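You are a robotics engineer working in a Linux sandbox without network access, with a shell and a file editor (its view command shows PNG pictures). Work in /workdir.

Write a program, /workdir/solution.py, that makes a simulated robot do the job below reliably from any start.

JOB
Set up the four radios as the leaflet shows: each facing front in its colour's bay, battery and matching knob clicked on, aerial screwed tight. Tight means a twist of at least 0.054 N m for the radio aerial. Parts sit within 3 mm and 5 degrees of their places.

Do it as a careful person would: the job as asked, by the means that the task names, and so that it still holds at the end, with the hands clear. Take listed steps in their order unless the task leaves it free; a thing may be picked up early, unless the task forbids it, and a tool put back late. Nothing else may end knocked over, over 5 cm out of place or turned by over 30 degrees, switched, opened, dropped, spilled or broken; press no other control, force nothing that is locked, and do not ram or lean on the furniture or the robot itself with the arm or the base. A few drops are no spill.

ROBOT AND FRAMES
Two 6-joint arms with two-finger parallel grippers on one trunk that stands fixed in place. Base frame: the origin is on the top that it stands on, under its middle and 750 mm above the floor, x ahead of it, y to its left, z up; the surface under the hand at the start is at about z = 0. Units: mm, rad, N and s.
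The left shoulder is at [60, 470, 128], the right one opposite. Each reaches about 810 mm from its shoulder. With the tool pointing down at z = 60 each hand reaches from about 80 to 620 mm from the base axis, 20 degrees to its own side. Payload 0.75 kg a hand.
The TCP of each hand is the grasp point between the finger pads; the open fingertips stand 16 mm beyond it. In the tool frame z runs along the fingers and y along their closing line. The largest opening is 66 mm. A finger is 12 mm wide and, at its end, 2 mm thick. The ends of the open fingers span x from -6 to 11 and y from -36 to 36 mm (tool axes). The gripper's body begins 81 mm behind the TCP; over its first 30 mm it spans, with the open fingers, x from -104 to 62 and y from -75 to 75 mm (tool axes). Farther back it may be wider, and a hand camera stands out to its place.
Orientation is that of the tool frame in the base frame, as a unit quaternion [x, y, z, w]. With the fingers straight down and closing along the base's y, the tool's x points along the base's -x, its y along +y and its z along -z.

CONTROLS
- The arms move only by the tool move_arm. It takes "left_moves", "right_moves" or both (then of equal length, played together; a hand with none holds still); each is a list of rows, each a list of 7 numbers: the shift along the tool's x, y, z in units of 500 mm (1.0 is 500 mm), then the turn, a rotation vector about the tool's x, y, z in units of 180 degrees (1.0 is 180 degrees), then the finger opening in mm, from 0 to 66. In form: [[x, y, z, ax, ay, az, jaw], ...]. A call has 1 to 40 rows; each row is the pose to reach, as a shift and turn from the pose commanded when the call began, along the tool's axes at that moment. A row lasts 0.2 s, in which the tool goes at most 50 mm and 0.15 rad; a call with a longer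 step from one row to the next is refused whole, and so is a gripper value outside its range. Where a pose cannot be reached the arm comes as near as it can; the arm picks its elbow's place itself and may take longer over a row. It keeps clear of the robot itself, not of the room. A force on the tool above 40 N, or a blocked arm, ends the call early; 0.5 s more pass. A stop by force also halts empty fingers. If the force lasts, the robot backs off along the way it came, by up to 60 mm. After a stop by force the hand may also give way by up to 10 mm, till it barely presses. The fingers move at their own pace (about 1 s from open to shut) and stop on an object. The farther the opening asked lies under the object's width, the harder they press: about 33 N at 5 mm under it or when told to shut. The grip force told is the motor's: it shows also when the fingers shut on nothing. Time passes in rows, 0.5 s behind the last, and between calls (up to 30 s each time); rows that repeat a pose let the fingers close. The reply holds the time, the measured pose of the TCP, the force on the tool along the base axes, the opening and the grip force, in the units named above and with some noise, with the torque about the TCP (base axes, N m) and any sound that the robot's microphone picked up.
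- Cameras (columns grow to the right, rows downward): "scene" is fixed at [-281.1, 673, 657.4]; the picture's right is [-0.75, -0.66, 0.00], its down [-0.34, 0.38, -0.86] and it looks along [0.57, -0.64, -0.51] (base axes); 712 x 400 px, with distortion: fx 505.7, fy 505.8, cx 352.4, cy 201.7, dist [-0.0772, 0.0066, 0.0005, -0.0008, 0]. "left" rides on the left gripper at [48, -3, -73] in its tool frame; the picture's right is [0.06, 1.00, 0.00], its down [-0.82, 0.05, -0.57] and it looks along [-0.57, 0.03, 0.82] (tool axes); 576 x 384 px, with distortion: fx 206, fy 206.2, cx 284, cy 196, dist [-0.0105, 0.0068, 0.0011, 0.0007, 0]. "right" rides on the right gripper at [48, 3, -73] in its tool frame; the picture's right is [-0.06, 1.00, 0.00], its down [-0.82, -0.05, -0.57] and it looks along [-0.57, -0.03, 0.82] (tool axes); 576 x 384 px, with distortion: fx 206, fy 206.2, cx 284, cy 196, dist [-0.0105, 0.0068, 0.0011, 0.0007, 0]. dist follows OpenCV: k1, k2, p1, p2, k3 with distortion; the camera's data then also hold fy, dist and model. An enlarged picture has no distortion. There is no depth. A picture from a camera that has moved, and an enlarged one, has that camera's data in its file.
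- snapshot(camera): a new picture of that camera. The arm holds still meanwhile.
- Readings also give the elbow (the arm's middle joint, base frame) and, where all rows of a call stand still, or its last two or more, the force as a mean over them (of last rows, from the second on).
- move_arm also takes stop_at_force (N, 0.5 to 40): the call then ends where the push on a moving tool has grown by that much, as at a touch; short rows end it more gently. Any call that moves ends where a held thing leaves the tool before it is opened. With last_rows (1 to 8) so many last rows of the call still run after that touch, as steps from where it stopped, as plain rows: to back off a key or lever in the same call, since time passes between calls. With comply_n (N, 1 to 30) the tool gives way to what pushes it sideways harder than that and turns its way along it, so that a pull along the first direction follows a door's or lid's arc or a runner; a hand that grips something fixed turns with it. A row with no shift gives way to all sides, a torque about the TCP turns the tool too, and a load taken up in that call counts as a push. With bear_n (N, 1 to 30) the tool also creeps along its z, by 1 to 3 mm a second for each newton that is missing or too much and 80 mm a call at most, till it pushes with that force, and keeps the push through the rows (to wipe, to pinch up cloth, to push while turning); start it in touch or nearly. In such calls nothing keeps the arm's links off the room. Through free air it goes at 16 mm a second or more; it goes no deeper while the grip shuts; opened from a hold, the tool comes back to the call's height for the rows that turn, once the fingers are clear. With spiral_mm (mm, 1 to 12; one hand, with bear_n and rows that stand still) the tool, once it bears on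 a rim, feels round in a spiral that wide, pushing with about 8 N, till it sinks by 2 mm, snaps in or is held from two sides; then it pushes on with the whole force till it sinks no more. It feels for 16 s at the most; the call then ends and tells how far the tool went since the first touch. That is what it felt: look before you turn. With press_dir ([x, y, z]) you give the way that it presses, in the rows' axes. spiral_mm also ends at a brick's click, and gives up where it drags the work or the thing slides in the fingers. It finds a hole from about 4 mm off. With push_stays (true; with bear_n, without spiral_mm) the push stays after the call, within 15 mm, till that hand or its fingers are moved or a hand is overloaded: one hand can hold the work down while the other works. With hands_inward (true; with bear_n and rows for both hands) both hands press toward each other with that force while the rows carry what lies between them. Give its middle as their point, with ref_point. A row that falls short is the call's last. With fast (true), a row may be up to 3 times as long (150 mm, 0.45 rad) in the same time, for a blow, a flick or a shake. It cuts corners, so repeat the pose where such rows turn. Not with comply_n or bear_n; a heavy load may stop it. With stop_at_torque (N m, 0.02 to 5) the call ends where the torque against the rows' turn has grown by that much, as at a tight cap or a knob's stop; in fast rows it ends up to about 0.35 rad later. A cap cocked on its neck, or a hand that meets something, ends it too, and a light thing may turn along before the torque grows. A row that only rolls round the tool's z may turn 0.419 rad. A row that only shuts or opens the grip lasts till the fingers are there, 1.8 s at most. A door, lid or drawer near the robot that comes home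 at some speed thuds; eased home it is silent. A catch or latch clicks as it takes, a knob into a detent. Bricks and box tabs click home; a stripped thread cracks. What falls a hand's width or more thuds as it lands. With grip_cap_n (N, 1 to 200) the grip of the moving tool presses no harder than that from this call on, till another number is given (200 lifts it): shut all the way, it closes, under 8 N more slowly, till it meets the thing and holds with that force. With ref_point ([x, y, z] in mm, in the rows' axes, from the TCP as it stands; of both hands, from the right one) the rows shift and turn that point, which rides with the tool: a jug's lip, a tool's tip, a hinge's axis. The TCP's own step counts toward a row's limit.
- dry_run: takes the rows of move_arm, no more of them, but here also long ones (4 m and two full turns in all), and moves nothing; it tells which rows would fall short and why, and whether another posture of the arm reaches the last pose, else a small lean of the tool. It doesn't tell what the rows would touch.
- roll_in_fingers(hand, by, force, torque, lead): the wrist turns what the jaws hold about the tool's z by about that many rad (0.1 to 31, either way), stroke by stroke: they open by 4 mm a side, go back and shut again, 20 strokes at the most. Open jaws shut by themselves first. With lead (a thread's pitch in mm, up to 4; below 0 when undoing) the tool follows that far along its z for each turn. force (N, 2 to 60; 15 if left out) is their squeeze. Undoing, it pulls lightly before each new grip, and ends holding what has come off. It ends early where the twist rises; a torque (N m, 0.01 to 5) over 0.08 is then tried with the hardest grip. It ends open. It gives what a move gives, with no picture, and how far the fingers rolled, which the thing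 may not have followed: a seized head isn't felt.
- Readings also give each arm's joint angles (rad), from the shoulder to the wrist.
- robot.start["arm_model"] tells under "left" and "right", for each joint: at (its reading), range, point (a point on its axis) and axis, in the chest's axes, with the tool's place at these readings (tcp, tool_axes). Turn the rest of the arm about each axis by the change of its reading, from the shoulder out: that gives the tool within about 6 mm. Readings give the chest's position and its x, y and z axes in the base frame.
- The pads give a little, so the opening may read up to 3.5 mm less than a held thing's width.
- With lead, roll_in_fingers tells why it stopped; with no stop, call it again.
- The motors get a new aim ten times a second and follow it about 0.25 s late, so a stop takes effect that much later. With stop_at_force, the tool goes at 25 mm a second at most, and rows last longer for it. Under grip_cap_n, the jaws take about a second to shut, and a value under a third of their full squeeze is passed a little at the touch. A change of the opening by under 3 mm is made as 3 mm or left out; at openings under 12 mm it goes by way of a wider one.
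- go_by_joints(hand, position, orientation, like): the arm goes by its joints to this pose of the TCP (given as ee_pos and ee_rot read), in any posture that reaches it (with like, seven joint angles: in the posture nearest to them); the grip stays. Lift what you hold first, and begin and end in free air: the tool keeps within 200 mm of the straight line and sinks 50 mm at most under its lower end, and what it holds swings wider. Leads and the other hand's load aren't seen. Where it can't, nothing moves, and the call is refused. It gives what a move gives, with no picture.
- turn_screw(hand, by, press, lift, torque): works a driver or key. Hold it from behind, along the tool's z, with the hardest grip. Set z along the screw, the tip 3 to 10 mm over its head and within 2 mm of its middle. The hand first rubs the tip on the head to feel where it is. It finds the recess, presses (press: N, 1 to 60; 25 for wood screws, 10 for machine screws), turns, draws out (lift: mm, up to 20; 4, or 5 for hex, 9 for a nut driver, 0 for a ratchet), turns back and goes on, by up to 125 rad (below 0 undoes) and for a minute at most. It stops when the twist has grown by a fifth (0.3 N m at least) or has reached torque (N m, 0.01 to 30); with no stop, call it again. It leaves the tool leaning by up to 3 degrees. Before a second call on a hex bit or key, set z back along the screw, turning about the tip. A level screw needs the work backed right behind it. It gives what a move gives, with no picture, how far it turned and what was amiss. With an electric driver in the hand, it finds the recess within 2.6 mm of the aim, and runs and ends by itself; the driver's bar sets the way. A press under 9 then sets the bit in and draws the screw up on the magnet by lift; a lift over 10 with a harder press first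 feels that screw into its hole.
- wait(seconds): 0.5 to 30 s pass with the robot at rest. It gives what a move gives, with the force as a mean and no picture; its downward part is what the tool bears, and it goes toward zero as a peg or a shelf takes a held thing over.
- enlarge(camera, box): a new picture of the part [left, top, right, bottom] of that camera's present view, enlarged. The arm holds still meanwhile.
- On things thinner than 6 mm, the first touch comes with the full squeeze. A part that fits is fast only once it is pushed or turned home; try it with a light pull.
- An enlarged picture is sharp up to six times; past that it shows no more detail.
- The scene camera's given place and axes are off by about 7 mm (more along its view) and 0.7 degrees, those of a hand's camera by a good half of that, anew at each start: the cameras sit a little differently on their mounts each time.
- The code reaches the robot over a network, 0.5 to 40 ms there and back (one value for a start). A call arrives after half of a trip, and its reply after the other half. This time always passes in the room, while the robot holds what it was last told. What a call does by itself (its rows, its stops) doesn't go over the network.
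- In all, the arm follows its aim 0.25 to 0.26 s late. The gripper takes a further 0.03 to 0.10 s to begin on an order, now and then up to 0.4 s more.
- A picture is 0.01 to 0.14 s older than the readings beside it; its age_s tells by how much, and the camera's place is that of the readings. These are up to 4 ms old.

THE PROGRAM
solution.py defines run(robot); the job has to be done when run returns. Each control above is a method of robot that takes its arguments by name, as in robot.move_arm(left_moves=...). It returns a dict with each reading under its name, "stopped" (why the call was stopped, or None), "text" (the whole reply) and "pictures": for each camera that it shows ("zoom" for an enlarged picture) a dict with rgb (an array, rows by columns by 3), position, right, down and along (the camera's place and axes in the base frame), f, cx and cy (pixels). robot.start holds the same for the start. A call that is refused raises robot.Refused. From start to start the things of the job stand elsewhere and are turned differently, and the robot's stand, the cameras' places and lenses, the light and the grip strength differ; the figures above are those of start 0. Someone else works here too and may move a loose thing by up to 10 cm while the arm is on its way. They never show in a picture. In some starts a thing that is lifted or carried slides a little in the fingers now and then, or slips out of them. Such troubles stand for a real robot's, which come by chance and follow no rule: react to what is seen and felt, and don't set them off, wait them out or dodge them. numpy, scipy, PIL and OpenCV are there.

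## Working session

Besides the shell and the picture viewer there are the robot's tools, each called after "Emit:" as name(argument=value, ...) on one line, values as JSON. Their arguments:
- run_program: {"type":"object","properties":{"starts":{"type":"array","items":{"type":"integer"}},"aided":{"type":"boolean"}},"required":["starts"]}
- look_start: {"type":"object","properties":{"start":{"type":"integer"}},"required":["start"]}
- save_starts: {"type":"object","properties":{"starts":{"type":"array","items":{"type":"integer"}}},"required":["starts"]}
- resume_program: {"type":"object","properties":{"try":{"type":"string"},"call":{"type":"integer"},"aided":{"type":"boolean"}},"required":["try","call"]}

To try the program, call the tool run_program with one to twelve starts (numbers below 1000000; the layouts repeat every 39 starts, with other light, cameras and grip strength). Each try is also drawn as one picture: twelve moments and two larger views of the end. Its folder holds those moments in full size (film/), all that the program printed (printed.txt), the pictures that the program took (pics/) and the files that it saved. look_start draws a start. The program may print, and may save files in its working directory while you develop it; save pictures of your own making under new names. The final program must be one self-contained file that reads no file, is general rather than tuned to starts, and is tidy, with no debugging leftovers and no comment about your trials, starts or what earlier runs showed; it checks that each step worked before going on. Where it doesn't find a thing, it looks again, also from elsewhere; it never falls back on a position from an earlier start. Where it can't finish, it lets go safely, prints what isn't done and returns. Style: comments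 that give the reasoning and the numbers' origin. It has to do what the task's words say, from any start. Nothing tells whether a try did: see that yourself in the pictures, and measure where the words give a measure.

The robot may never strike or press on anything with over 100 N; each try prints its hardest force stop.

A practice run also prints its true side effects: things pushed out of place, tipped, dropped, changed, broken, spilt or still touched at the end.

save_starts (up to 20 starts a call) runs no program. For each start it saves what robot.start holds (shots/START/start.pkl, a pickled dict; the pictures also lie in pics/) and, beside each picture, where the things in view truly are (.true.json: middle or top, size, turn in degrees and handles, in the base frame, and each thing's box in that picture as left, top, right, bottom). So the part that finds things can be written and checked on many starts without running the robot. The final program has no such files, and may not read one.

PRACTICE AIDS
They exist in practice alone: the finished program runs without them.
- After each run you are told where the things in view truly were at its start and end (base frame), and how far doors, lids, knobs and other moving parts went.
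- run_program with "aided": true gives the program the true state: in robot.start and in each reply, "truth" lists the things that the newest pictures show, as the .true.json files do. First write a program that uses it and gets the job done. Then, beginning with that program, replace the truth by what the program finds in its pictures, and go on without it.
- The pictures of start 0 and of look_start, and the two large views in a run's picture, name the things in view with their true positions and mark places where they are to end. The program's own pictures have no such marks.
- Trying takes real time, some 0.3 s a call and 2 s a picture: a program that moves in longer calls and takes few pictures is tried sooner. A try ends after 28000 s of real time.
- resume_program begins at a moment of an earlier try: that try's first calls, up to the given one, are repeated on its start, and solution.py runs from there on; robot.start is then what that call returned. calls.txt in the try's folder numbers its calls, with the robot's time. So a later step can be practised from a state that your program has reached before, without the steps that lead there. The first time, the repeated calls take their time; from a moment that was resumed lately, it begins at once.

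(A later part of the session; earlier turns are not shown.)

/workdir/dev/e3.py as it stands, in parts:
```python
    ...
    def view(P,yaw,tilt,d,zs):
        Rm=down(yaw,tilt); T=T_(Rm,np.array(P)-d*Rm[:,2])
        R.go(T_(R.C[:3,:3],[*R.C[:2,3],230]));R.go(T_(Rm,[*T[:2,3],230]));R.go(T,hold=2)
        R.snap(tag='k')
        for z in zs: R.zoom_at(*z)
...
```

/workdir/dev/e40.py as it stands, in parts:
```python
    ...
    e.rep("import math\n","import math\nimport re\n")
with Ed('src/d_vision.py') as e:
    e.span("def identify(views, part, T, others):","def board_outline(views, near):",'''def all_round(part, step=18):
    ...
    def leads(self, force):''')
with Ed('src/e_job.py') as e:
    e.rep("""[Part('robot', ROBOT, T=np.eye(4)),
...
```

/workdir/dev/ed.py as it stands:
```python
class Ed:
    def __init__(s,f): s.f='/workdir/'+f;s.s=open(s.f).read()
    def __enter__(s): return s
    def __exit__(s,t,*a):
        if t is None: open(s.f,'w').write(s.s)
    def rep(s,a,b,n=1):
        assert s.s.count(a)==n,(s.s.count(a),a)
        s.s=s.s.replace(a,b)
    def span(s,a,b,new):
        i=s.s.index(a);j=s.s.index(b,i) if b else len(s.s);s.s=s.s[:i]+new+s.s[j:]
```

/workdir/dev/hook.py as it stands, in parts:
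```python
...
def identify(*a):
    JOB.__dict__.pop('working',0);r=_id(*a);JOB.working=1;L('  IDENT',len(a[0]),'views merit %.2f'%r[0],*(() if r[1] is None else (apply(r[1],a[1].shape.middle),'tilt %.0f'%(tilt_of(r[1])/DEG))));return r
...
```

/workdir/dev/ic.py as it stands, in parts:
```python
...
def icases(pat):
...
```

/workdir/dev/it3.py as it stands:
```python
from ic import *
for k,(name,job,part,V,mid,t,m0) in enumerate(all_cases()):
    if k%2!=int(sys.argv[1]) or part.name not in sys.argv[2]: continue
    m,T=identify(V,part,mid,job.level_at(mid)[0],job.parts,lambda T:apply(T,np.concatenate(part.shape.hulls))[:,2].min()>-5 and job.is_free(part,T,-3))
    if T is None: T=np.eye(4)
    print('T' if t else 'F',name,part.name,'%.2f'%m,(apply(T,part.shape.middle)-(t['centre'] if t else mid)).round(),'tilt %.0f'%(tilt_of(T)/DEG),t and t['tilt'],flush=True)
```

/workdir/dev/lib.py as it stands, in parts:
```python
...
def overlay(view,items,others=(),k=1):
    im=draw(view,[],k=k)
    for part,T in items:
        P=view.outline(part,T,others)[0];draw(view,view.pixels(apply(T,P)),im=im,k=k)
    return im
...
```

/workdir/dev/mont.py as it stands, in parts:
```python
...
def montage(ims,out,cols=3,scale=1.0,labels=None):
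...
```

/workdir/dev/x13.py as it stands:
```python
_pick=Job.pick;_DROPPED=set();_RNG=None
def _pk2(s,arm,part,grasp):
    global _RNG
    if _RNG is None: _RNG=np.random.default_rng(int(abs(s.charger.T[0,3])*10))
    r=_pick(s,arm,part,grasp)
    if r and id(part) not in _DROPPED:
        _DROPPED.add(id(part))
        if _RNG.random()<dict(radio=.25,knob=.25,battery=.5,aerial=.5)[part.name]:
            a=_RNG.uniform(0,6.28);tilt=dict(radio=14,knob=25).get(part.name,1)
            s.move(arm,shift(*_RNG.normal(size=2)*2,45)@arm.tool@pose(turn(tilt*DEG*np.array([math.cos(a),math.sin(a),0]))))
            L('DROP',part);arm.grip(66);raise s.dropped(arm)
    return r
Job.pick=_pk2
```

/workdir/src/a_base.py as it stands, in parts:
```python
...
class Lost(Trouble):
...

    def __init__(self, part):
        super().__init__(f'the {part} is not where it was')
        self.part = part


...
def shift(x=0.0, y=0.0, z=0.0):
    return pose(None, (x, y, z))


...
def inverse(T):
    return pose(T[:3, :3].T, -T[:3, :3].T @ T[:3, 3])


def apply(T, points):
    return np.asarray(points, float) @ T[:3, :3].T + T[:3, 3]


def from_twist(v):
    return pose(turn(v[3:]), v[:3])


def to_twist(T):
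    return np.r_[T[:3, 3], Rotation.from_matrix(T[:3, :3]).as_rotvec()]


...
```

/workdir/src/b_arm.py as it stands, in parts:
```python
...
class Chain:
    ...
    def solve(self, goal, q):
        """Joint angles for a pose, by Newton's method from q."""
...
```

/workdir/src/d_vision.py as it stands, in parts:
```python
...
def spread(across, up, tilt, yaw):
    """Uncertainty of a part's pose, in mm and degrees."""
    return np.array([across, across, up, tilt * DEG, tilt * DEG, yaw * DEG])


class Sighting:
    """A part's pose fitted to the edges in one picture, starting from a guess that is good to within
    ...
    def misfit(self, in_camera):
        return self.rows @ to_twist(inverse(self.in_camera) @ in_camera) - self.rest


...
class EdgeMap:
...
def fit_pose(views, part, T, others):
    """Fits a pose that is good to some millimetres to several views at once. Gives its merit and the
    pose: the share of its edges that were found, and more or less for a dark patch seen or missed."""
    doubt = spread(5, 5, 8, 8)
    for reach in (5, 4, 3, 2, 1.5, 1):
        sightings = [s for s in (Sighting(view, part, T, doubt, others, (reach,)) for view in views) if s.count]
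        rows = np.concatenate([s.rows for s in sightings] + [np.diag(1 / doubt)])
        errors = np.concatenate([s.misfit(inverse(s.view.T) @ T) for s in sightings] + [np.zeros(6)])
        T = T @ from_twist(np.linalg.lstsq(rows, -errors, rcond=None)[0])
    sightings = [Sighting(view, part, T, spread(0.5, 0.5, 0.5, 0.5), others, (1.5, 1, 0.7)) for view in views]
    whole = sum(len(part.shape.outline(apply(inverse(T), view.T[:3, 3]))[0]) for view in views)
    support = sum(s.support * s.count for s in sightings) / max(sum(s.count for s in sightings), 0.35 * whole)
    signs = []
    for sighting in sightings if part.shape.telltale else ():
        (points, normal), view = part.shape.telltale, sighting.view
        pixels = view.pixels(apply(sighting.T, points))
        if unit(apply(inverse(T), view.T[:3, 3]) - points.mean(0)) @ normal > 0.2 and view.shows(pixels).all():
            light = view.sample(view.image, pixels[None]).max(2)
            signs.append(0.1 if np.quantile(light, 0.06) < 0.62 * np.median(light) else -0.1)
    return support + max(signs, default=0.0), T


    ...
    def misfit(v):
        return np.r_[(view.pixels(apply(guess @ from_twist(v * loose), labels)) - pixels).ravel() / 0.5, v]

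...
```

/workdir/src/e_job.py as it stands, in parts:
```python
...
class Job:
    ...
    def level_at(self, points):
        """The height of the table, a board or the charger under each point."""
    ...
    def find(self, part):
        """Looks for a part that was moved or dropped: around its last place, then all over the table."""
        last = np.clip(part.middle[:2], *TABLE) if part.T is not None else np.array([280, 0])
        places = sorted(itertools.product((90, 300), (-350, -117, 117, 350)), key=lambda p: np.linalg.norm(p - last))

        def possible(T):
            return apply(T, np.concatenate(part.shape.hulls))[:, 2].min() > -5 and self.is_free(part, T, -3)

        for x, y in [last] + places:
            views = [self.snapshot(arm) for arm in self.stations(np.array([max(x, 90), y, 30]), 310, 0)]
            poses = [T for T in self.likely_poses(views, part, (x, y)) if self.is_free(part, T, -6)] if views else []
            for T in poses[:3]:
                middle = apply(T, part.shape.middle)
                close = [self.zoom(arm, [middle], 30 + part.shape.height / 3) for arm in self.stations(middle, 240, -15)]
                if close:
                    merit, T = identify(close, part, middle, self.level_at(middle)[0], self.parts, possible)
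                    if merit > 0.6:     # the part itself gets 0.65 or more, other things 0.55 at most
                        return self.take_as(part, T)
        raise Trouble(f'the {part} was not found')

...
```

```bash
cd /workdir/dev; cat > it2.py <<'E'
from ic import *
ims=[]
for name,job,part,V,mid,t,m0 in icases('031_start3'):
    if name[-4:] in('1237',):
        m,T=identify(V,part,mid,job.level_at(mid)[0],job.parts,lambda T:True)
        print(m,T[:3,2],apply(T,part.shape.middle))
        for z in (0,3,5,7,9):
            m,U=fit_pose(V,part,T@shift(z=z),job.parts);print(z,m,U[:3,2],apply(U,part.shape.middle))
        U=T@shift(z=7)
        ims+=[overlay(v,[(part,U)],job.parts)[:,96:480] for v in V]
        for reach in (5,4,3,2,1.5,1):
            doubt=spread(5,5,8,8)
            S=[Sighting(v,part,U,doubt,job.parts,(reach,)) for v in V]
            print(reach,[to_twist(inverse(U)@s.T)[2].round(1) for s in S],[round(s.support,2) for s in S])
            rows = np.concatenate([s.rows for s in S] + [np.diag(1 / doubt)])
            errors = np.concatenate([s.misfit(inverse(s.view.T) @ U) for s in S] + [np.zeros(6)])
            d=np.linalg.lstsq(rows, -errors, rcond=None)[0];U=U@from_twist(d);print('   ',d)
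montage(ims,'pics/a.png',scale=0.9)
E
python it2.py
```

```text
0.5849436822885627 [-0.08 -0.96 -0.28] [222.98 373.26  28.57]
0 0.5368421052631579 [-0.08 -0.96 -0.27] [222.97 373.24  28.62]
3 0.5342105263157895 [-0.08 -0.96 -0.28] [222.97 373.25  28.62]
5 0.5368421052631579 [-0.08 -0.96 -0.28] [222.98 373.35  28.37]
7 0.5394736842105263 [-0.08 -0.96 -0.28] [222.97 373.29  28.54]
9 0.5342105263157895 [-0.08 -0.96 -0.27] [222.97 373.16  28.74]
5 [np.float64(0.6), np.float64(-20.3), np.float64(1.4), np.float64(0.6)] [np.float64(0.91), np.float64(0.58), np.float64(0.8), np.float64(0.45)]
    [ 0.45 -7.38 -2.73 -0.02  0.    0.  ]
4 [np.float64(-4.1), np.float64(-13.0), np.float64(-2.8), np.float64(1.8)] [np.float64(0.48), np.float64(0.27), np.float64(0.4), np.float64(0.71)]
    [-0.05  2.68 -2.7  -0.06 -0.01  0.  ]
3 [np.float64(-0.8), np.float64(-6.9), np.float64(-0.5), np.float64(1.8)] [np.float64(0.71), np.float64(0.27), np.float64(0.55), np.float64(0.53)]
    [-0.01  2.37 -0.89  0.02  0.    0.  ]
2 [np.float64(-1.0), np.float64(-3.1), np.float64(0.1), np.float64(0.7)] [np.float64(0.64), np.float64(0.4), np.float64(0.56), np.float64(0.54)]
    [-0.23  2.18 -0.14  0.03  0.01 -0.  ]
1.5 [np.float64(-0.8), np.float64(-5.3), np.float64(0.4), np.float64(-0.1)] [np.float64(0.66), np.float64(0.41), np.float64(0.72), np.float64(0.54)]
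    [-0.08  0.22 -0.32  0.01  0.   -0.  ]
1 [np.float64(-0.4), np.float64(-1.5), np.float64(0.8), np.float64(0.3)] [np.float64(0.64), np.float64(0.29), np.float64(0.67), np.float64(0.53)]
    [-0.09  0.02  0.11  0.01 -0.   -0.  ]
```

```bash
cd /workdir/dev; cat > e41.py <<'E'
from ed import Ed
with Ed('src/d_vision.py') as e:
    e.span("        rows = np.concatenate([s.rows for s in sightings] + [np.diag(1 / doubt)])","    sightings = [Sighting(view, part, T, spread(0.5",'''        errors, step = [s.misfit(inverse(s.view.T) @ T) for s in sightings], np.zeros(6)
        for _ in range(5):      # a view that has caught on something else loses its say
            H, pull = np.diag(doubt ** -2.0), np.zeros(6)
            for s, error in zip(sightings, errors):
                weight = 1 / (1 + np.sum((error + s.rows @ step) ** 2) / 20)
                H, pull = H + weight * s.rows.T @ s.rows, pull - weight * s.rows.T @ error
            step = np.linalg.solve(H, pull)
        T = T @ from_twist(step)
''')
E
python e41.py; export OMP_NUM_THREADS=1 OPENBLAS_NUM_THREADS=1; cat /tmp/o0 /tmp/o1 | sort -k2,2 > /tmp/old; (timeout 570 python it3.py 0 aerial,battery,knob,radio > /tmp/o0 2>&1 &  timeout 570 python it3.py 1 aerial,battery,knob,radio > /tmp/o1 2>&1; wait); cat /tmp/o0 /tmp/o1 | sort -k4,4n | awk '$4>0.45 && $4<0.78 || $4=="" || ($1=="T" && $4<0.5)'; cat /tmp/o0 /tmp/o1 | awk '$1=="T"{d=$(NF-1)-$NF; if(d>4||d<-4) print}'; wc -l /tmp/o0 /tmp/o1
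```

```text
F 031_start9.682 battery 0.47 [-4.  6. -6.] tilt 85 None
F 031_start9.709 battery 0.48 [-19.  16.  23.] tilt 88 None
F 031_start9.698 battery 0.50 [ -9. -18.  10.] tilt 84 None
F 031_start9.395 battery 0.51 [-24. -10.  10.] tilt 87 None
F 031_start9.714 battery 0.57 [-12.   8. -29.] tilt 88 None
T 8.2 knob 0.70 [-7.  1. -0.] tilt 91 90
T 031_start3.94 radio 0.72 [ 6. -1.  3.] tilt 0 0
T 3.6 radio 0.72 [ 5. -1.  1.] tilt 0 0
T 4.2 battery 0.72 [ 4. -1.  3.] tilt 102 102
T 031_start1.323 radio 0.74 [2. 3. 1.] tilt 0 0
T 031_start9.140 radio 0.75 [ 6. -3.  1.] tilt 0 0
T 031_start3.104 radio 0.76 [ 5. -1.  3.] tilt 0 0
T 031_start3.459 battery 0.76 [ 2. -0.  4.] tilt 0 0
T 8.4 battery 0.76 [-8.  2.  2.] tilt 1 0
T 031_start1.175 radio 0.77 [2. 3. 2.] tilt 25 25
T 031_start1.185 radio 0.77 [2. 4. 2.] tilt 25 25
T 031_start1.218 radio 0.77 [2. 4. 2.] tilt 25 25
T 031_start3.1237 aerial 0.77 [ 1. -2.  3.] tilt 107 107
T 031_start9.877 battery 0.77 [10. -2.  0.] tilt 13 14
T 031_start9.808 battery 0.86 [10. 63.  3.] tilt 28 14
  45 /tmp/o0
  40 /tmp/o1
  85 total
```

```bash
cd /workdir/dev; cat > e42.py <<'E'
from ed import Ed
with Ed('src/e_job.py') as e:
    e.rep("merit > 0.6:     # the part itself gets 0.65 or more, other things 0.55 at most","merit > 0.63:    # the part itself gets 0.7 or more, other things less than 0.6")
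with Ed('dev/x13.py') as e:
    e.rep("dict(radio=.25,knob=.25,battery=.5,aerial=.5)","dict(radio=.2,knob=.2,battery=.4,aerial=.4)")
    e.rep("size=2)*2,45)","size=2)*2,_RNG.uniform(0,45))")
E
python e42.py; cd ..; dev/build.sh dev/hook.py dev/x13.py; cat dev/events.py
```

```text
2167 solution.py
import pickle,sys,glob,re,numpy as np
np.set_printoptions(suppress=True,precision=0)
def events(d):
    st,log,notes=pickle.load(open(d+'/rec.pkl','rb'));_,states=pickle.load(open(d+'/states.pkl','rb'))
    known={};out=[];rel=None;pos={s:np.array(st[s+'_ee_pos']) for s in('left','right')};recent=None
    for i,(n,k,r) in enumerate(log):
        if not states.get(i): continue
        S=pickle.loads(states[i]);H=[(a['side'],S['parts'][a['held']]) for a in S['arms'] if a['held'] is not None]
        for s in pos:
            if s+'_ee_pos' in r: pos[s]=np.array(r[s+'_ee_pos'])
        if H: recent=(i,H[0])
        for t in r.get('truth') or []:
            nm=t['name'];c=np.array(t['centre']);w=nm.split()
            if not any(x in nm for x in('crew radio','knob','charger','battery','aerial')) or 'leaflet' in nm: continue
            mine=recent and i-recent[0]<(40 if w[-1]=='aerial' else 3) and w[-1]==recent[1][1]['name'] and w[0]==(recent[1][1]['colour'] or 'radio') and np.linalg.norm((c-pos[recent[1][0]])[:2])<32
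            K=known.setdefault(nm,[])
            if mine:
                if n=='move_arm' and H:
                    dz=pos[H[0][0]][2]-c[2]
                    if rel is not None and abs(dz-rel)>4.5: out.append((i+1,f'SLID {nm} {dz-rel:.0f} at {c} tilt {t.get("tilt")}'))
                    rel=dz
                if not any(np.abs(c-o).max()<=1 for o in K): K.append(c)
                continue
            full=4 if nm in('radio battery','radio aerial') else 2 if 'board' in nm else 1
            if any(np.abs(c-o).max()<=3.5 for o in K): continue
            if len(K)>=full and i>2: out.append((i+1,f'MOVED {nm} {min(K,key=lambda o:np.linalg.norm(c-o))} -> {c} yaw {t.get("yaw")} tilt {t.get("tilt")}'))
            K.append(c)
        if not H: rel=None
    txt=open(d+'/log.txt').read()
    for l in txt.split('\n'):
        if re.search(r'!!|FOUND|MISHAP|TURN|IDENT|DROP|picked False|Trouble:|Error|Lost:|NOTE',l) and not re.search(r"heard: snap.\]$|torque grew|since the first touch|raise |r=f",l):
            m=re.match(r'\[(\d+)\]\s*(.*)',l);out.append((int(m[1]),re.sub(' +',' ',m[2])[:170]) if m else (9999,l[:150]))
    print('==',d.split('/')[-1],'done',txt.count('  done'),'spirals',txt.count('spiral_mm'),'pushes',txt.count(' push '),'calls',len(log))
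    for i,e in sorted(out)[:int(sys.argv[2]) if len(sys.argv)>2 else 12]: print('  ',i,e)
for d in sorted(glob.glob(f'/workdir/runs/{sys.argv[1]}*')): events(d)
```

Emit:
run_program(starts=[1,6,9,10], aided=true)

```text
start 1: the program ran to its end; ended at 2709 s after 2205 calls; force stops 0; side effects: none; picture: runs/034_start1/film.png
truly, at the start (base frame, mm): radio charger middle [240.0, -57.0, 17.0], turned -97.0 degrees; red crew radio middle [367.0, -422.0, 63.0], turned -90.0 degrees; yellow crew radio middle [356.0, 320.0, 63.0], turned -88.0 degrees; green crew radio middle [367.0, -302.0, 63.0], turned -90.0 degrees; blue crew radio middle [360.0, 200.0, 63.0], turned -88.0 degrees; radio battery middle [297.0, -422.0, 55.0], turned -90.0 degrees; red channel knob middle [219.0, 300.0, 18.0], turned 28.0 degrees; radio aerial middle [223.0, -394.0, 40.0], turned -90.0 degrees; radio battery middle [286.0, 317.0, 55.0], turned -88.0 degrees; yellow channel knob middle [217.0, 167.0, 18.0], turned -88.0 degrees; radio aerial middle [212.0, 343.0, 40.0], turned -88.0 degrees; radio battery middle [297.0, -302.0, 55.0], turned -90.0 degrees; green channel knob middle [223.0, -450.0, 18.0], turned -90.0 degrees; radio battery middle [290.0, 197.0, 55.0], turned -88.0 degrees; radio aerial middle [215.0, 223.0, 40.0], turned -88.0 degrees; pen cap middle [619.0, -353.0, 102.0], turned 27.0 degrees
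truly, at the end (base frame, mm): radio charger middle [240.0, -57.0, 17.0], turned -97.0 degrees; red crew radio middle [268.0, 57.0, 66.0], turned -96.0 degrees; yellow crew radio middle [259.0, -21.0, 66.0], turned -97.0 degrees; green crew radio middle [249.0, -98.0, 66.0], turned -96.0 degrees; blue crew radio middle [239.0, -175.0, 66.0], turned -96.0 degrees; radio battery middle [250.0, -176.0, 64.0], turned -96.0 degrees; red channel knob middle [258.0, 45.0, 119.0], turned 67.0 degrees; radio aerial middle [231.0, -162.0, 141.0], turned -137.0 degrees; radio battery middle [279.0, 56.0, 64.0], turned -96.0 degrees; yellow channel knob middle [108.0, -92.0, 8.0], turned 146.0 degrees; radio aerial middle [260.0, 70.0, 141.0], turned 117.0 degrees; radio battery middle [260.0, -99.0, 64.0], turned -97.0 degrees; green channel knob middle [238.0, -110.0, 119.0], turned -72.0 degrees; radio aerial middle [241.0, -84.0, 141.0], turned -139.0 degrees; radio battery middle [270.0, -22.0, 64.0], turned -97.0 degrees; blue channel knob middle [229.0, -188.0, 119.0], turned -140.0 degrees
the yellow knob is not where it was
Not done: yellow radio's knob

start 6: the program ran to its end; ended at 2616 s after 1728 calls; force stops 1, the hardest at 46 N; side effects: none; picture: runs/034_start6/film.png
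truly, at the start (base frame, mm): radio charger middle [234.0, 45.0, 17.0], turned -32.0 degrees; red crew radio middle [355.0, -311.0, 63.0], turned 73.0 degrees; yellow crew radio middle [353.0, 408.0, 63.0], turned 2.0 degrees; green crew radio middle [372.0, -204.0, 63.0], turned -91.0 degrees; blue crew radio middle [358.0, 299.0, 63.0], turned -88.0 degrees; radio battery middle [299.0, -322.0, 55.0], turned -91.0 degrees; red channel knob middle [210.0, 385.0, 18.0], turned -88.0 degrees; radio aerial middle [226.0, -292.0, 40.0], turned -91.0 degrees; radio battery middle [283.0, 416.0, 55.0], turned -88.0 degrees; yellow channel knob middle [205.0, 275.0, 18.0], turned 19.0 degrees; radio aerial middle [208.0, 441.0, 40.0], turned -88.0 degrees; radio battery middle [302.0, -202.0, 55.0], turned -91.0 degrees; green channel knob middle [225.0, -348.0, 18.0], turned -91.0 degrees; radio aerial middle [229.0, -172.0, 40.0], turned -91.0 degrees; radio battery middle [287.0, 296.0, 55.0], turned -88.0 degrees; blue channel knob middle [235.0, -209.0, 18.0], turned -2.0 degrees
truly, at the end (base frame, mm): radio charger middle [235.0, 45.0, 17.0], turned -32.0 degrees; red crew radio middle [142.0, 119.0, 66.0], turned -31.0 degrees; yellow crew radio middle [209.0, 78.0, 66.0], turned -31.0 degrees; green crew radio middle [275.0, 37.0, 66.0], turned -31.0 degrees; blue crew radio middle [341.0, -4.0, 66.0], turned -31.0 degrees; radio battery middle [347.0, 5.0, 64.0], turned -31.0 degrees; red channel knob middle [149.0, 104.0, 119.0], turned 29.0 degrees; radio aerial middle [326.0, -6.0, 141.0], turned -71.0 degrees; radio battery middle [148.0, 129.0, 64.0], turned -31.0 degrees; yellow channel knob middle [216.0, 63.0, 119.0], turned 129.0 degrees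; radio aerial middle [127.0, 117.0, 141.0], turned -11.0 degrees; radio battery middle [281.0, 46.0, 64.0], turned -31.0 degrees; green channel knob middle [282.0, 22.0, 119.0], turned -78.0 degrees; radio aerial middle [260.0, 35.0, 141.0], turned 91.0 degrees; radio battery middle [214.0, 87.0, 64.0], turned -31.0 degrees; blue channel knob middle [348.0, -19.0, 119.0], turned -18.0 degrees
All four radios are set up.

start 9: the program ran to its end; ended at 1672 s after 1265 calls; force stops 0; side effects: none; picture: runs/034_start9/film.png
truly, at the start (base frame, mm): radio charger middle [255.0, -67.0, 17.0], turned -90.0 degrees; red crew radio middle [367.0, -422.0, 63.0], turned -90.0 degrees; yellow crew radio middle [367.0, 322.0, 63.0], turned -90.0 degrees; green crew radio middle [367.0, -302.0, 63.0], turned -90.0 degrees; blue crew radio middle [361.0, 194.0, 63.0], turned -4.0 degrees; radio battery middle [297.0, -422.0, 55.0], turned -90.0 degrees; red channel knob middle [223.0, 294.0, 18.0], turned -90.0 degrees; radio aerial middle [223.0, -394.0, 40.0], turned -90.0 degrees; radio battery middle [297.0, 322.0, 55.0], turned -90.0 degrees; yellow channel knob middle [228.0, 159.0, 18.0], turned -2.0 degrees; radio aerial middle [223.0, 350.0, 40.0], turned -90.0 degrees; radio battery middle [297.0, -302.0, 55.0], turned -90.0 degrees; green channel knob middle [223.0, -450.0, 18.0], turned -90.0 degrees; radio aerial middle [223.0, -274.0, 40.0], turned -90.0 degrees; radio battery middle [297.0, 202.0, 55.0], turned -90.0 degrees; blue channel knob middle [223.0, -330.0, 18.0], turned -90.0 degrees
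truly, at the end (base frame, mm): radio charger middle [256.0, -67.0, 17.0], turned -90.0 degrees; red crew radio middle [269.0, 51.0, 66.0], turned -89.0 degrees; yellow crew radio middle [270.0, -27.0, 66.0], turned -89.0 degrees; green crew radio middle [270.0, -105.0, 66.0], turned -89.0 degrees; blue crew radio middle [270.0, -184.0, 66.0], turned -90.0 degrees; radio battery middle [282.0, -184.0, 64.0], turned -90.0 degrees; red channel knob middle [261.0, 37.0, 119.0], turned -44.0 degrees; radio aerial middle [261.0, -172.0, 141.0], turned -127.0 degrees; radio battery middle [281.0, 51.0, 64.0], turned -89.0 degrees; yellow channel knob middle [261.0, -41.0, 119.0], turned 73.0 degrees; radio aerial middle [261.0, -15.0, 141.0], turned -96.0 degrees; radio battery middle [281.0, -105.0, 64.0], turned -90.0 degrees; green channel knob middle [261.0, -119.0, 119.0], turned -90.0 degrees; radio aerial middle [261.0, -93.0, 141.0], turned -129.0 degrees; radio battery middle [281.0, -27.0, 64.0], turned -89.0 degrees; blue channel knob middle [261.0, -198.0, 119.0], turned -136.0 degrees
All four radios are set up.

start 10: the program ran to its end; ended at 3185 s after 1748 calls; force stops 0; side effects: crew radios battery2 on the floor; picture: runs/034_start10/film.png
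truly, at the start (base frame, mm): radio charger middle [240.0, 63.0, 17.0], turned 155.0 degrees; red crew radio middle [373.0, -309.0, 63.0], turned -88.0 degrees; yellow crew radio middle [351.0, 415.0, 63.0], turned -90.0 degrees; green crew radio middle [368.0, -189.0, 63.0], turned -88.0 degrees; blue crew radio middle [336.0, 304.0, 63.0], turned -69.0 degrees; radio battery middle [303.0, -312.0, 55.0], turned -88.0 degrees; red channel knob middle [207.0, 386.0, 18.0], turned -90.0 degrees; radio aerial middle [228.0, -287.0, 40.0], turned -88.0 degrees; radio battery middle [280.0, 414.0, 55.0], turned -90.0 degrees; yellow channel knob middle [208.0, 266.0, 18.0], turned -90.0 degrees; radio aerial middle [206.0, 442.0, 40.0], turned -90.0 degrees; radio battery middle [298.0, -192.0, 55.0], turned -88.0 degrees; green channel knob middle [230.0, -343.0, 18.0], turned -88.0 degrees; radio aerial middle [223.0, -167.0, 40.0], turned -88.0 degrees; radio battery middle [281.0, 294.0, 55.0], turned -90.0 degrees; blue channel knob middle [242.0, -204.0, 18.0], turned 177.0 degrees
truly, at the end (base frame, mm): radio charger middle [240.0, 62.0, 17.0], turned 156.0 degrees; red crew radio middle [341.0, 1.0, 66.0], turned 156.0 degrees; green crew radio middle [198.0, 65.0, 66.0], turned 156.0 degrees; blue crew radio middle [128.0, 97.0, 66.0], turned 156.0 degrees; radio battery middle [265.0, 23.0, 64.0], turned 155.0 degrees; red channel knob middle [332.0, 15.0, 119.0], turned -176.0 degrees; radio aerial middle [285.0, 36.0, 141.0], turned 95.0 degrees; yellow channel knob middle [261.0, 47.0, 119.0], turned -143.0 degrees; radio aerial middle [214.0, 69.0, 141.0], turned 160.0 degrees; radio battery middle [336.0, -10.0, 64.0], turned 156.0 degrees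; green channel knob middle [190.0, 79.0, 119.0], turned 109.0 degrees; radio aerial middle [356.0, 4.0, 141.0], turned 122.0 degrees; radio battery middle [123.0, 87.0, 64.0], turned 156.0 degrees; blue channel knob middle [119.0, 111.0, 119.0], turned 137.0 degrees; radio aerial middle [143.0, 101.0, 141.0], turned 175.0 degrees; crew radio parts board middle [279.0, 354.0, 12.0], turned -90.0 degrees
the battery was not found
Not done: green radio's battery
```

```bash
cd /workdir; for s in 1 6 9 10; do echo == $s; grep "MISHAP\|TURN\|FOUND\|DROP\|IDENT\|left the\|thud\|body\|not allowed\|force" runs/034_start$s/log.txt | grep -v "push\|whole force" | sed 's/  */ /g; s/the commanded pose is now the measured one//; s/__init__//' | cut -c1-150 | awk '/not allowed/{n++;next} {if(n)print "   (" n " not allowed)"; n=0; print}' | head -70; done
```

```text
== 1
[109] DROP green radio
[110] MISHAP the green radio is not where it was  dropped
[131] IDENT 4 views merit 0.75 [ 355. -319. 64.1] tilt 0
[131] FOUND AGAIN green radio [ 355.1 -318.9 62.2] tilt 0 yaw -87 buried 0.0
[222] DROP blue radio
[223] MISHAP the blue radio is not where it was  dropped
[244] IDENT 4 views merit 0.77 [377.9 202.6 64. ] tilt 0
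[244] FOUND AGAIN blue radio [378.2 202.6 62.2] tilt 0 yaw -88 buried 0.0
[421] DROP battery
[422] MISHAP the battery is not where it was  dropped
[444] IDENT 4 views merit 0.77 [291.9 327. 71.4] tilt 0
[444] FOUND AGAIN battery [292.1 326.8 71.4] tilt 0 yaw -86 buried 0.0
[671] DROP yellow knob
[672] MISHAP the yellow knob is not where it was  dropped
[694] IDENT 4 views merit 0.87 [209.8 186.3 19.3] tilt 88
[694] FOUND AGAIN yellow knob [209.8 186.3 19.3] tilt 88 yaw 22 buried 0.0
   (5 not allowed)
[710] TURN yellow knob right merit 14.8 open 30.5 pick z [-1.9 4.6 -8.7] x up -0.50 goal [109.8 -96.7 7.9] tilt 90 z [ 2.8 3.7 -8.9]
   (6 not allowed)
[766] TURN yellow knob right merit 14.6 open 30.5 pick z [-2.1 -2.7 -9.4] x up 0.34 goal [109.8 -96.7 7.9] tilt 90 z [-2.1 -2.7 -9.4]
   (5 not allowed)
[824] TURN yellow knob right merit 14.6 open 30.5 pick z [-2.1 -2.7 -9.4] x up 0.34 goal [109.8 -96.7 7.9] tilt 90 z [-2.1 -2.7 -9.4]
   (5 not allowed)
[879] TURN yellow knob right merit 14.6 open 30.5 pick z [-2.1 -2.7 -9.4] x up 0.34 goal [109.8 -96.7 7.9] tilt 90 z [-2.1 -2.7 -9.4]
   (5 not allowed)
[936] TURN yellow knob right merit 14.6 open 30.5 pick z [-2.1 -2.7 -9.4] x up 0.34 goal [109.8 -96.7 7.9] tilt 90 z [-2.1 -2.7 -9.4]
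   (5 not allowed)
[993] TURN yellow knob right merit 14.6 open 30.5 pick z [-2.1 -2.7 -9.4] x up 0.34 goal [109.8 -96.7 7.9] tilt 90 z [-2.1 -2.7 -9.4]
   (6 not allowed)
[1050] TURN yellow knob right merit 14.6 open 30.5 pick z [-2.1 -2.7 -9.4] x up 0.34 goal [109.8 -96.7 7.9] tilt 90 z [-2.1 -2.7 -9.4]
   (5 not allowed)
[1108] TURN yellow knob right merit 14.6 open 30.5 pick z [-2.1 -2.7 -9.4] x up 0.34 goal [109.8 -96.7 7.9] tilt 90 z [-2.1 -2.7 -9.4]
   (5 not allowed)
[1165] TURN yellow knob right merit 14.6 open 30.5 pick z [-2.1 -2.7 -9.4] x up 0.34 goal [109.8 -96.7 7.9] tilt 90 z [-2.1 -2.7 -9.4]
   (5 not allowed)
[1223] TURN yellow knob right merit 14.6 open 30.5 pick z [-2.1 -2.7 -9.4] x up 0.34 goal [109.8 -96.7 7.9] tilt 90 z [-2.1 -2.7 -9.4]
   (5 not allowed)
[1278] TURN yellow knob right merit 14.6 open 30.5 pick z [-2.1 -2.7 -9.4] x up 0.34 goal [109.8 -96.7 7.9] tilt 90 z [-2.1 -2.7 -9.4]
   (5 not allowed)
[1334] TURN yellow knob right merit 14.6 open 30.5 pick z [-2.1 -2.7 -9.4] x up 0.34 goal [109.8 -96.7 7.9] tilt 90 z [-2.1 -2.7 -9.4]
   (6 not allowed)
[1392] TURN yellow knob right merit 14.6 open 30.5 pick z [-2.1 -2.7 -9.4] x up 0.34 goal [109.8 -96.7 7.9] tilt 90 z [-2.1 -2.7 -9.4]
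   (5 not allowed)
[1449] TURN yellow knob right merit 14.6 open 30.5 pick z [-2.1 -2.7 -9.4] x up 0.34 goal [109.8 -96.7 7.9] tilt 90 z [-2.1 -2.7 -9.4]
   (6 not allowed)
[1505] TURN yellow knob right merit 14.6 open 30.5 pick z [-2.1 -2.7 -9.4] x up 0.34 goal [109.8 -96.7 7.9] tilt 90 z [-2.1 -2.7 -9.4]
[1548] MISHAP the yellow knob is not where it was install _install
[1564] DROP aerial
[1565] MISHAP the aerial is not where it was  dropped
[1589] IDENT 4 views merit 0.75 [ 226.9 -270.4 42.4] tilt 1
[1589] FOUND AGAIN aerial [ 227.4 -270.5 40. ] tilt 0 yaw 0 buried 13.5
   (6 not allowed)
[1758] DROP aerial
[1759] MISHAP the aerial is not where it was  dropped
   (9 not allowed)
[1798] IDENT 3 views merit 0.89 [201. 378.8 18.9] tilt 116
[1798] FOUND AGAIN aerial [201. 378.8 18.9] tilt 116 yaw 32 buried 0.0
   (8 not allowed)
[1813] TURN aerial left merit 16.0 open 28 pick z [-0.6 1.6 -9.8] x up 0.17 goal [ 71.5 272.8 6.5] tilt 90 z [ 5.4 2.3 -8.1]
[1850] TURN aerial left merit 14.9 open 28 pick z [-5.9 -2.5 -7.7] x up 0.64 goal [115. 105. 0.] tilt 0 z [-4.6 -6.1 -6.4]
[1905] !! move_arm ['stopped in row 10 (left hand): the held thing left the tool; ']
[1905] MISHAP the aerial is not where it was  dropped
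   (5 not allowed)
[1941] IDENT 3 views merit 0.90 [111.5 104.2 31.5] tilt 1
[1941] FOUND AGAIN aerial [111.9 104.2 31. ] tilt 0 yaw -0 buried 0.0
[2019] DROP aerial
[2020] MISHAP the aerial is not where it was  dropped
[2049] IDENT 4 views merit 0.89 [234.3 246.5 24.8] tilt 109
[2049] FOUND AGAIN aerial [234.3 246.5 24.8] tilt 109 yaw -51 buried 0.0
   (3 not allowed)
== 6
[216] DROP yellow radio
[217] MISHAP the yellow radio is not where it was  dropped
[242] IDENT 4 views merit 0.76 [348.8 358. 66.7] tilt 27
[242] FOUND AGAIN yellow radio [348.8 358. 66.7] tilt 27 yaw 4 buried 0.0
   (4 not allowed)
[247] TURN yellow radio left merit 15.6 open 62 pick z [ 0.3 -3.4 -9.4] x up 0.34 goal [100. 255. 0.] tilt 0 z [-6.3 3.6 -6.9]
[376] DROP battery
[377] MISHAP the battery is not where it was  dropped
[398] IDENT 4 views merit 0.76 [ 315.6 -144.4 40. ] tilt 108
[398] FOUND AGAIN battery [ 315.6 -144.4 40. ] tilt 108 yaw 75 buried 0.0
[402] TURN battery right merit 17.0 open 31 pick z [ 1.2 4.8 -8.7] x up 0.50 goal [139.8 -82. 26. ] tilt 90 z [-6.4 -3.7 -6.7]
[434] TURN battery right merit 17.3 open 31 pick z [ 6.6 3.8 -6.4] x up 0.77 goal [115. -90. 0.] tilt 0 z [-6.4 0. -7.7]
[435] !! move_arm ["right hand out of reach, approached as far as the arm can: row 20 (row 20: the arm would meet the robot's body; short by 0.0 mm an
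[436] !! move_arm ["right hand out of reach, approached as far as the arm can: row 2 (row 2: the arm would meet the robot's body; short by 3.0 mm and 
[536] DROP battery
[537] MISHAP the battery is not where it was  dropped
[560] IDENT 4 views merit 0.91 [ 265.5 -323.8 34.9] tilt 91
[560] FOUND AGAIN battery [ 265.5 -323.8 34.9] tilt 91 yaw -86 buried 0.0
[563] TURN battery right merit 3.8 open 66 pick z [ 1.8 -0.5 -9.8] x up 0.17 goal [ 92. -50.2 8.5] tilt 90 z [-0.8 1.4 -9.9]
[568] !! move_arm ['stopped in row 5 (right hand): the force on the tool passed its limit at 46 N (the readings are from after the stop); ']
[568] MISHAP the right arm was stopped on its way move turn_up
   (4 not allowed)
[579] TURN battery right merit 4.3 open 66 pick z [ 5. -0.2 -8.6] x up 0.50 goal [139.8 -82. 8.5] tilt 90 z [ 4.3 2.5 -8.7]
[614] TURN battery right merit 14.9 open 66 pick z [ 5.6 3.2 -7.7] x up 0.64 goal [115. -90. 0.] tilt 0 z [ 6.6 3.8 -6.4]
[656] MISHAP the battery is not where it was  pick
   (12 not allowed)
[690] IDENT 3 views merit 0.72 [115.2 -90.3 48.4] tilt 0
[690] FOUND AGAIN battery [115. -90.3 46. ] tilt 0 yaw 124 buried 0.0
[752] DROP battery
[753] MISHAP the battery is not where it was  dropped
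[782] IDENT 4 views merit 0.85 [277. 371. 27.8] tilt 85
[782] FOUND AGAIN battery [277. 371. 27.8] tilt 85 yaw -74 buried 0.0
[783] TURN battery left merit 14.6 open 66 pick z [-6.9 0.9 -7.2] x up -0.60 goal [100. 255. 0.] tilt 0 z [-6.1 3.5 -7.1]
[884] DROP battery
[885] MISHAP the battery is not where it was  dropped
[906] IDENT 4 views merit 0.81 [299.1 234. 39.5] tilt 108
[906] FOUND AGAIN battery [299.1 234. 39.5] tilt 108 yaw 92 buried 0.0
   (16 not allowed)
[923] TURN battery left merit 17.0 open 31 pick z [-0.1 -5. -8.7] x up 0.50 goal [ 54. 240. 26.] tilt 90 z [ 7.4 0. -6.7]
[957] TURN battery left merit 17.1 open 31 pick z [-6.4 0. -7.7] x up 0.64 goal [100. 255. 0.] tilt 0 z [ 7.7 0. -6.4]
[1046] MISHAP the red knob is not where it was  pick
   (13 not allowed)
[1127] IDENT 3 views merit 0.39 [142.3 68.8 40. ] tilt 69
   (6 not allowed)
[1154] IDENT 3 views merit 0.37 [111. 86. 31.1] tilt 85
   (6 not allowed)
[1166] IDENT 2 views merit 0.45 [142. 66.7 36.1] tilt 77
   (5 not allowed)
[1189] IDENT 3 views merit 0.89 [212.8 385.2 18.2] tilt 1
[1189] FOUND AGAIN red knob [212.8 385.2 17.5] tilt 0 yaw -8 buried 0.0
[1332] DROP yellow knob
[1333] MISHAP the yellow knob is not where it was  dropped
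[1357] IDENT 4 views merit 0.94 [222.2 262.5 18.5] tilt 0
[1357] FOUND AGAIN yellow knob [222.2 262.5 17.5] tilt 0 yaw -2 buried 0.0
[1412] DROP aerial
[1413] MISHAP the aerial is not where it was  dropped
[1435] IDENT 4 views merit 0.75 [ 245.5 -168.4 42.9] tilt 14
[1435] FOUND AGAIN aerial [ 245.5 -168.4 42.9] tilt 14 yaw 1 buried 0.0
   (1 not allowed)
[1437] TURN aerial right merit 14.6 open 28 pick z [-2.1 3.4 -9.2] x up 0.33 goal [145. -75. 0.] tilt 0 z [-1.2 2.1 -9.7]
== 9
[185] DROP blue radio
[186] MISHAP the blue radio is not where it was  dropped
[207] IDENT 4 views merit 0.78 [353.3 175.9 62.8] tilt 0
[207] FOUND AGAIN blue radio [353.2 176. 62.2] tilt 0 yaw 3 buried 0.0
[293] DROP battery
[294] MISHAP the battery is not where it was  dropped
[323] IDENT 4 views merit 0.87 [ 320.8 -307.2 31.9] tilt 103
[323] FOUND AGAIN battery [ 320.8 -307.2 31.9] tilt 103 yaw -116 buried 0.0
[341] TURN battery right merit 15.7 open 66 pick z [ 4.1 -3.1 -8.6] x up 0.50 goal [ 92. -140.2 8.5] tilt 90 z [ 3.4 -5.9 -7.4]
   (1 not allowed)
[377] TURN battery right merit 11.3 open 59 pick z [-3.2 5.6 -7.7] x up -0.64 goal [115. -90. 0.] tilt 0 z [ 6.6 3.8 -6.4]
[474] DROP battery
[475] MISHAP the battery is not where it was  dropped
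[504] IDENT 4 views merit 0.80 [ 352.2 -400.9 17.7] tilt 92
[504] FOUND AGAIN battery [ 352.2 -400.9 17.7] tilt 92 yaw -18 buried 0.0
[505] TURN battery right merit 12.1 open 66 pick z [-2.4 -7.3 -6.4] x up -0.77 goal [115. -90. 0.] tilt 0 z [-3.3 5.8 -7.4]
   (4 not allowed)
[1006] DROP aerial
[1007] MISHAP the aerial is not where it was  dropped
   (7 not allowed)
[1044] IDENT 3 views merit 0.92 [193.7 342.3 16.7] tilt 113
[1044] FOUND AGAIN aerial [193.7 342.3 16.7] tilt 113 yaw -160 buried 0.0
   (8 not allowed)
[1060] TURN aerial left merit 15.2 open 28 pick z [ 0. 0. -10.] x up 0.00 goal [112.9 130.8 7. ] tilt 90 z [ 2.2 -3.3 -9.2]
   (5 not allowed)
[1103] TURN aerial right merit 13.6 open 28 pick z [-3.6 5.4 -7.7] x up -0.64 goal [ 130. -150. 0.] tilt 0 z [ 0.5 -7.6 -6.4]
== 10
[272] DROP battery
[273] MISHAP the battery is not where it was  dropped
[296] IDENT 4 views merit 0.91 [ 245. -326. 29.4] tilt 90
[296] FOUND AGAIN battery [ 245. -326. 29.4] tilt 90 yaw -61 buried 0.0
   (1 not allowed)
[302] TURN battery right merit 15.4 open 66 pick z [ 3.5 -2.7 -9. ] x up 0.16 goal [ 54. -105. 8.5] tilt 90 z [-1.7 0. -9.9]
[315] MISHAP the battery is not where it was  turn_up
   (2 not allowed)
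[342] IDENT 4 views merit 0.92 [ 241.8 -324.8 28.2] tilt 90
[342] FOUND AGAIN battery [ 241.8 -324.8 28.2] tilt 90 yaw -73 buried 0.0
[344] TURN battery right merit 14.5 open 66 pick z [ 8. -0. -6.] x up -0.71 goal [ 100. -105. 0.] tilt 0 z [ 0. -6.4 -7.6]
[486] DROP battery
[487] MISHAP the battery is not where it was  dropped
[488] !! move_arm ['heard: thud']
   (8 not allowed)
[517] IDENT 3 views merit 0.38 [265.5 482.1 28.2] tilt 93
[527] IDENT 4 views merit 0.35 [312.9 483. 27.2] tilt 88
   (4 not allowed)
[540] IDENT 3 views merit 0.38 [264.3 487.6 57.8] tilt 14
   (6 not allowed)
[564] IDENT 3 views merit 0.39 [249.5 486. 62.7] tilt 13
[574] IDENT 4 views merit 0.34 [338.1 481.7 23.6] tilt 91
[583] IDENT 4 views merit 0.52 [475.5 230.1 49.4] tilt 150
   (6 not allowed)
[611] IDENT 3 views merit 0.46 [218.7 486.1 24.2] tilt 84
[623] IDENT 4 views merit 0.12 [-80.7 262.1 42. ] tilt 66
   (5 not allowed)
[637] IDENT 3 views merit 0.23 [-66.9 356.9 56.8] tilt 151
[656] IDENT 4 views merit 0.28 [336.6 81.6 39.6] tilt 68
   (2 not allowed)
[665] IDENT 3 views merit 0.46 [165.7 152.5 25.1] tilt 89
   (2 not allowed)
[676] IDENT 4 views merit 0.39 [261.9 109.9 31.6] tilt 83
[691] IDENT 1 views merit 0.53 [-76.8 33.6 45.4] tilt 43
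[703] IDENT 4 views merit 0.45 [142.6 67.4 53.6] tilt 92
   (7 not allowed)
[714] IDENT 2 views merit 0.37 [176.9 162.5 63.2] tilt 91
[728] IDENT 2 views merit 0.39 [369.8 -26.5 107.3] tilt 49
[732] IDENT 2 views merit 0.42 [303.1 -28. 56.6] tilt 83
[736] IDENT 2 views merit 0.40 [466.4 -86.7 29.7] tilt 96
   (7 not allowed)
[762] IDENT 3 views merit 0.26 [143.6 42.5 45.8] tilt 60
[773] IDENT 4 views merit 0.30 [ 241.8 -121.1 32.3] tilt 91
[783] IDENT 4 views merit 0.23 [ 235.1 -126.5 26.2] tilt 92
[803] IDENT 4 views merit 0.33 [ 276.9 -391.9 30.8] tilt 89
[813] IDENT 4 views merit 0.31 [ 353.2 -392.6 40.4] tilt 75
[823] IDENT 4 views merit 0.34 [ 282.1 -394.5 42.7] tilt 95
   (9 not allowed)
[853] IDENT 4 views merit 0.34 [ 242.7 -399.5 47.2] tilt 29
   (5 not allowed)
[867] IDENT 3 views merit 0.32 [ 251. -391. 29.9] tilt 85
   (6 not allowed)
[882] IDENT 3 views merit 0.23 [ 143.8 -392.6 62. ] tilt 26
[882] MISHAP the battery was not found find g
[885] MISHAP the battery was not found install _install
[900] DROP battery
[901] MISHAP the battery is not where it was  dropped
[929] IDENT 4 views merit 0.85 [297.6 230.6 21.3] tilt 105
[929] FOUND AGAIN battery [297.6 230.6 21.3] tilt 105 yaw 176 buried 0.0
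   (16 not allowed)
[948] TURN battery left merit 15.7 open 66 pick z [-0.5 -5. -8.7] x up 0.50 goal [139.8 217. 8.5] tilt 90 z [-6.1 3.5 -7.1]
[951] MISHAP the battery is not where it was  turn_up
[979] IDENT 4 views merit 0.86 [315. 176.3 8.6] tilt 91
[979] FOUND AGAIN battery [315. 176.3 8.6] tilt 91 yaw 179 buried 0.0
   (2 not allowed)
[985] TURN battery left merit 15.2 open 66 pick z [ 0. -0. -10.] x up -0.00 goal [146. 285. 8.5] tilt 90 z [ -0.1 0. -10. ]
   (1 not allowed)
[1021] TURN battery left merit 13.6 open 66 pick z [ 6.4 -0. -7.7] x up -0.64 goal [100. 285. 0.] tilt 0 z [-3.8 6.6 -6.4]
   (14 not allowed)
[1552] DROP aerial
```

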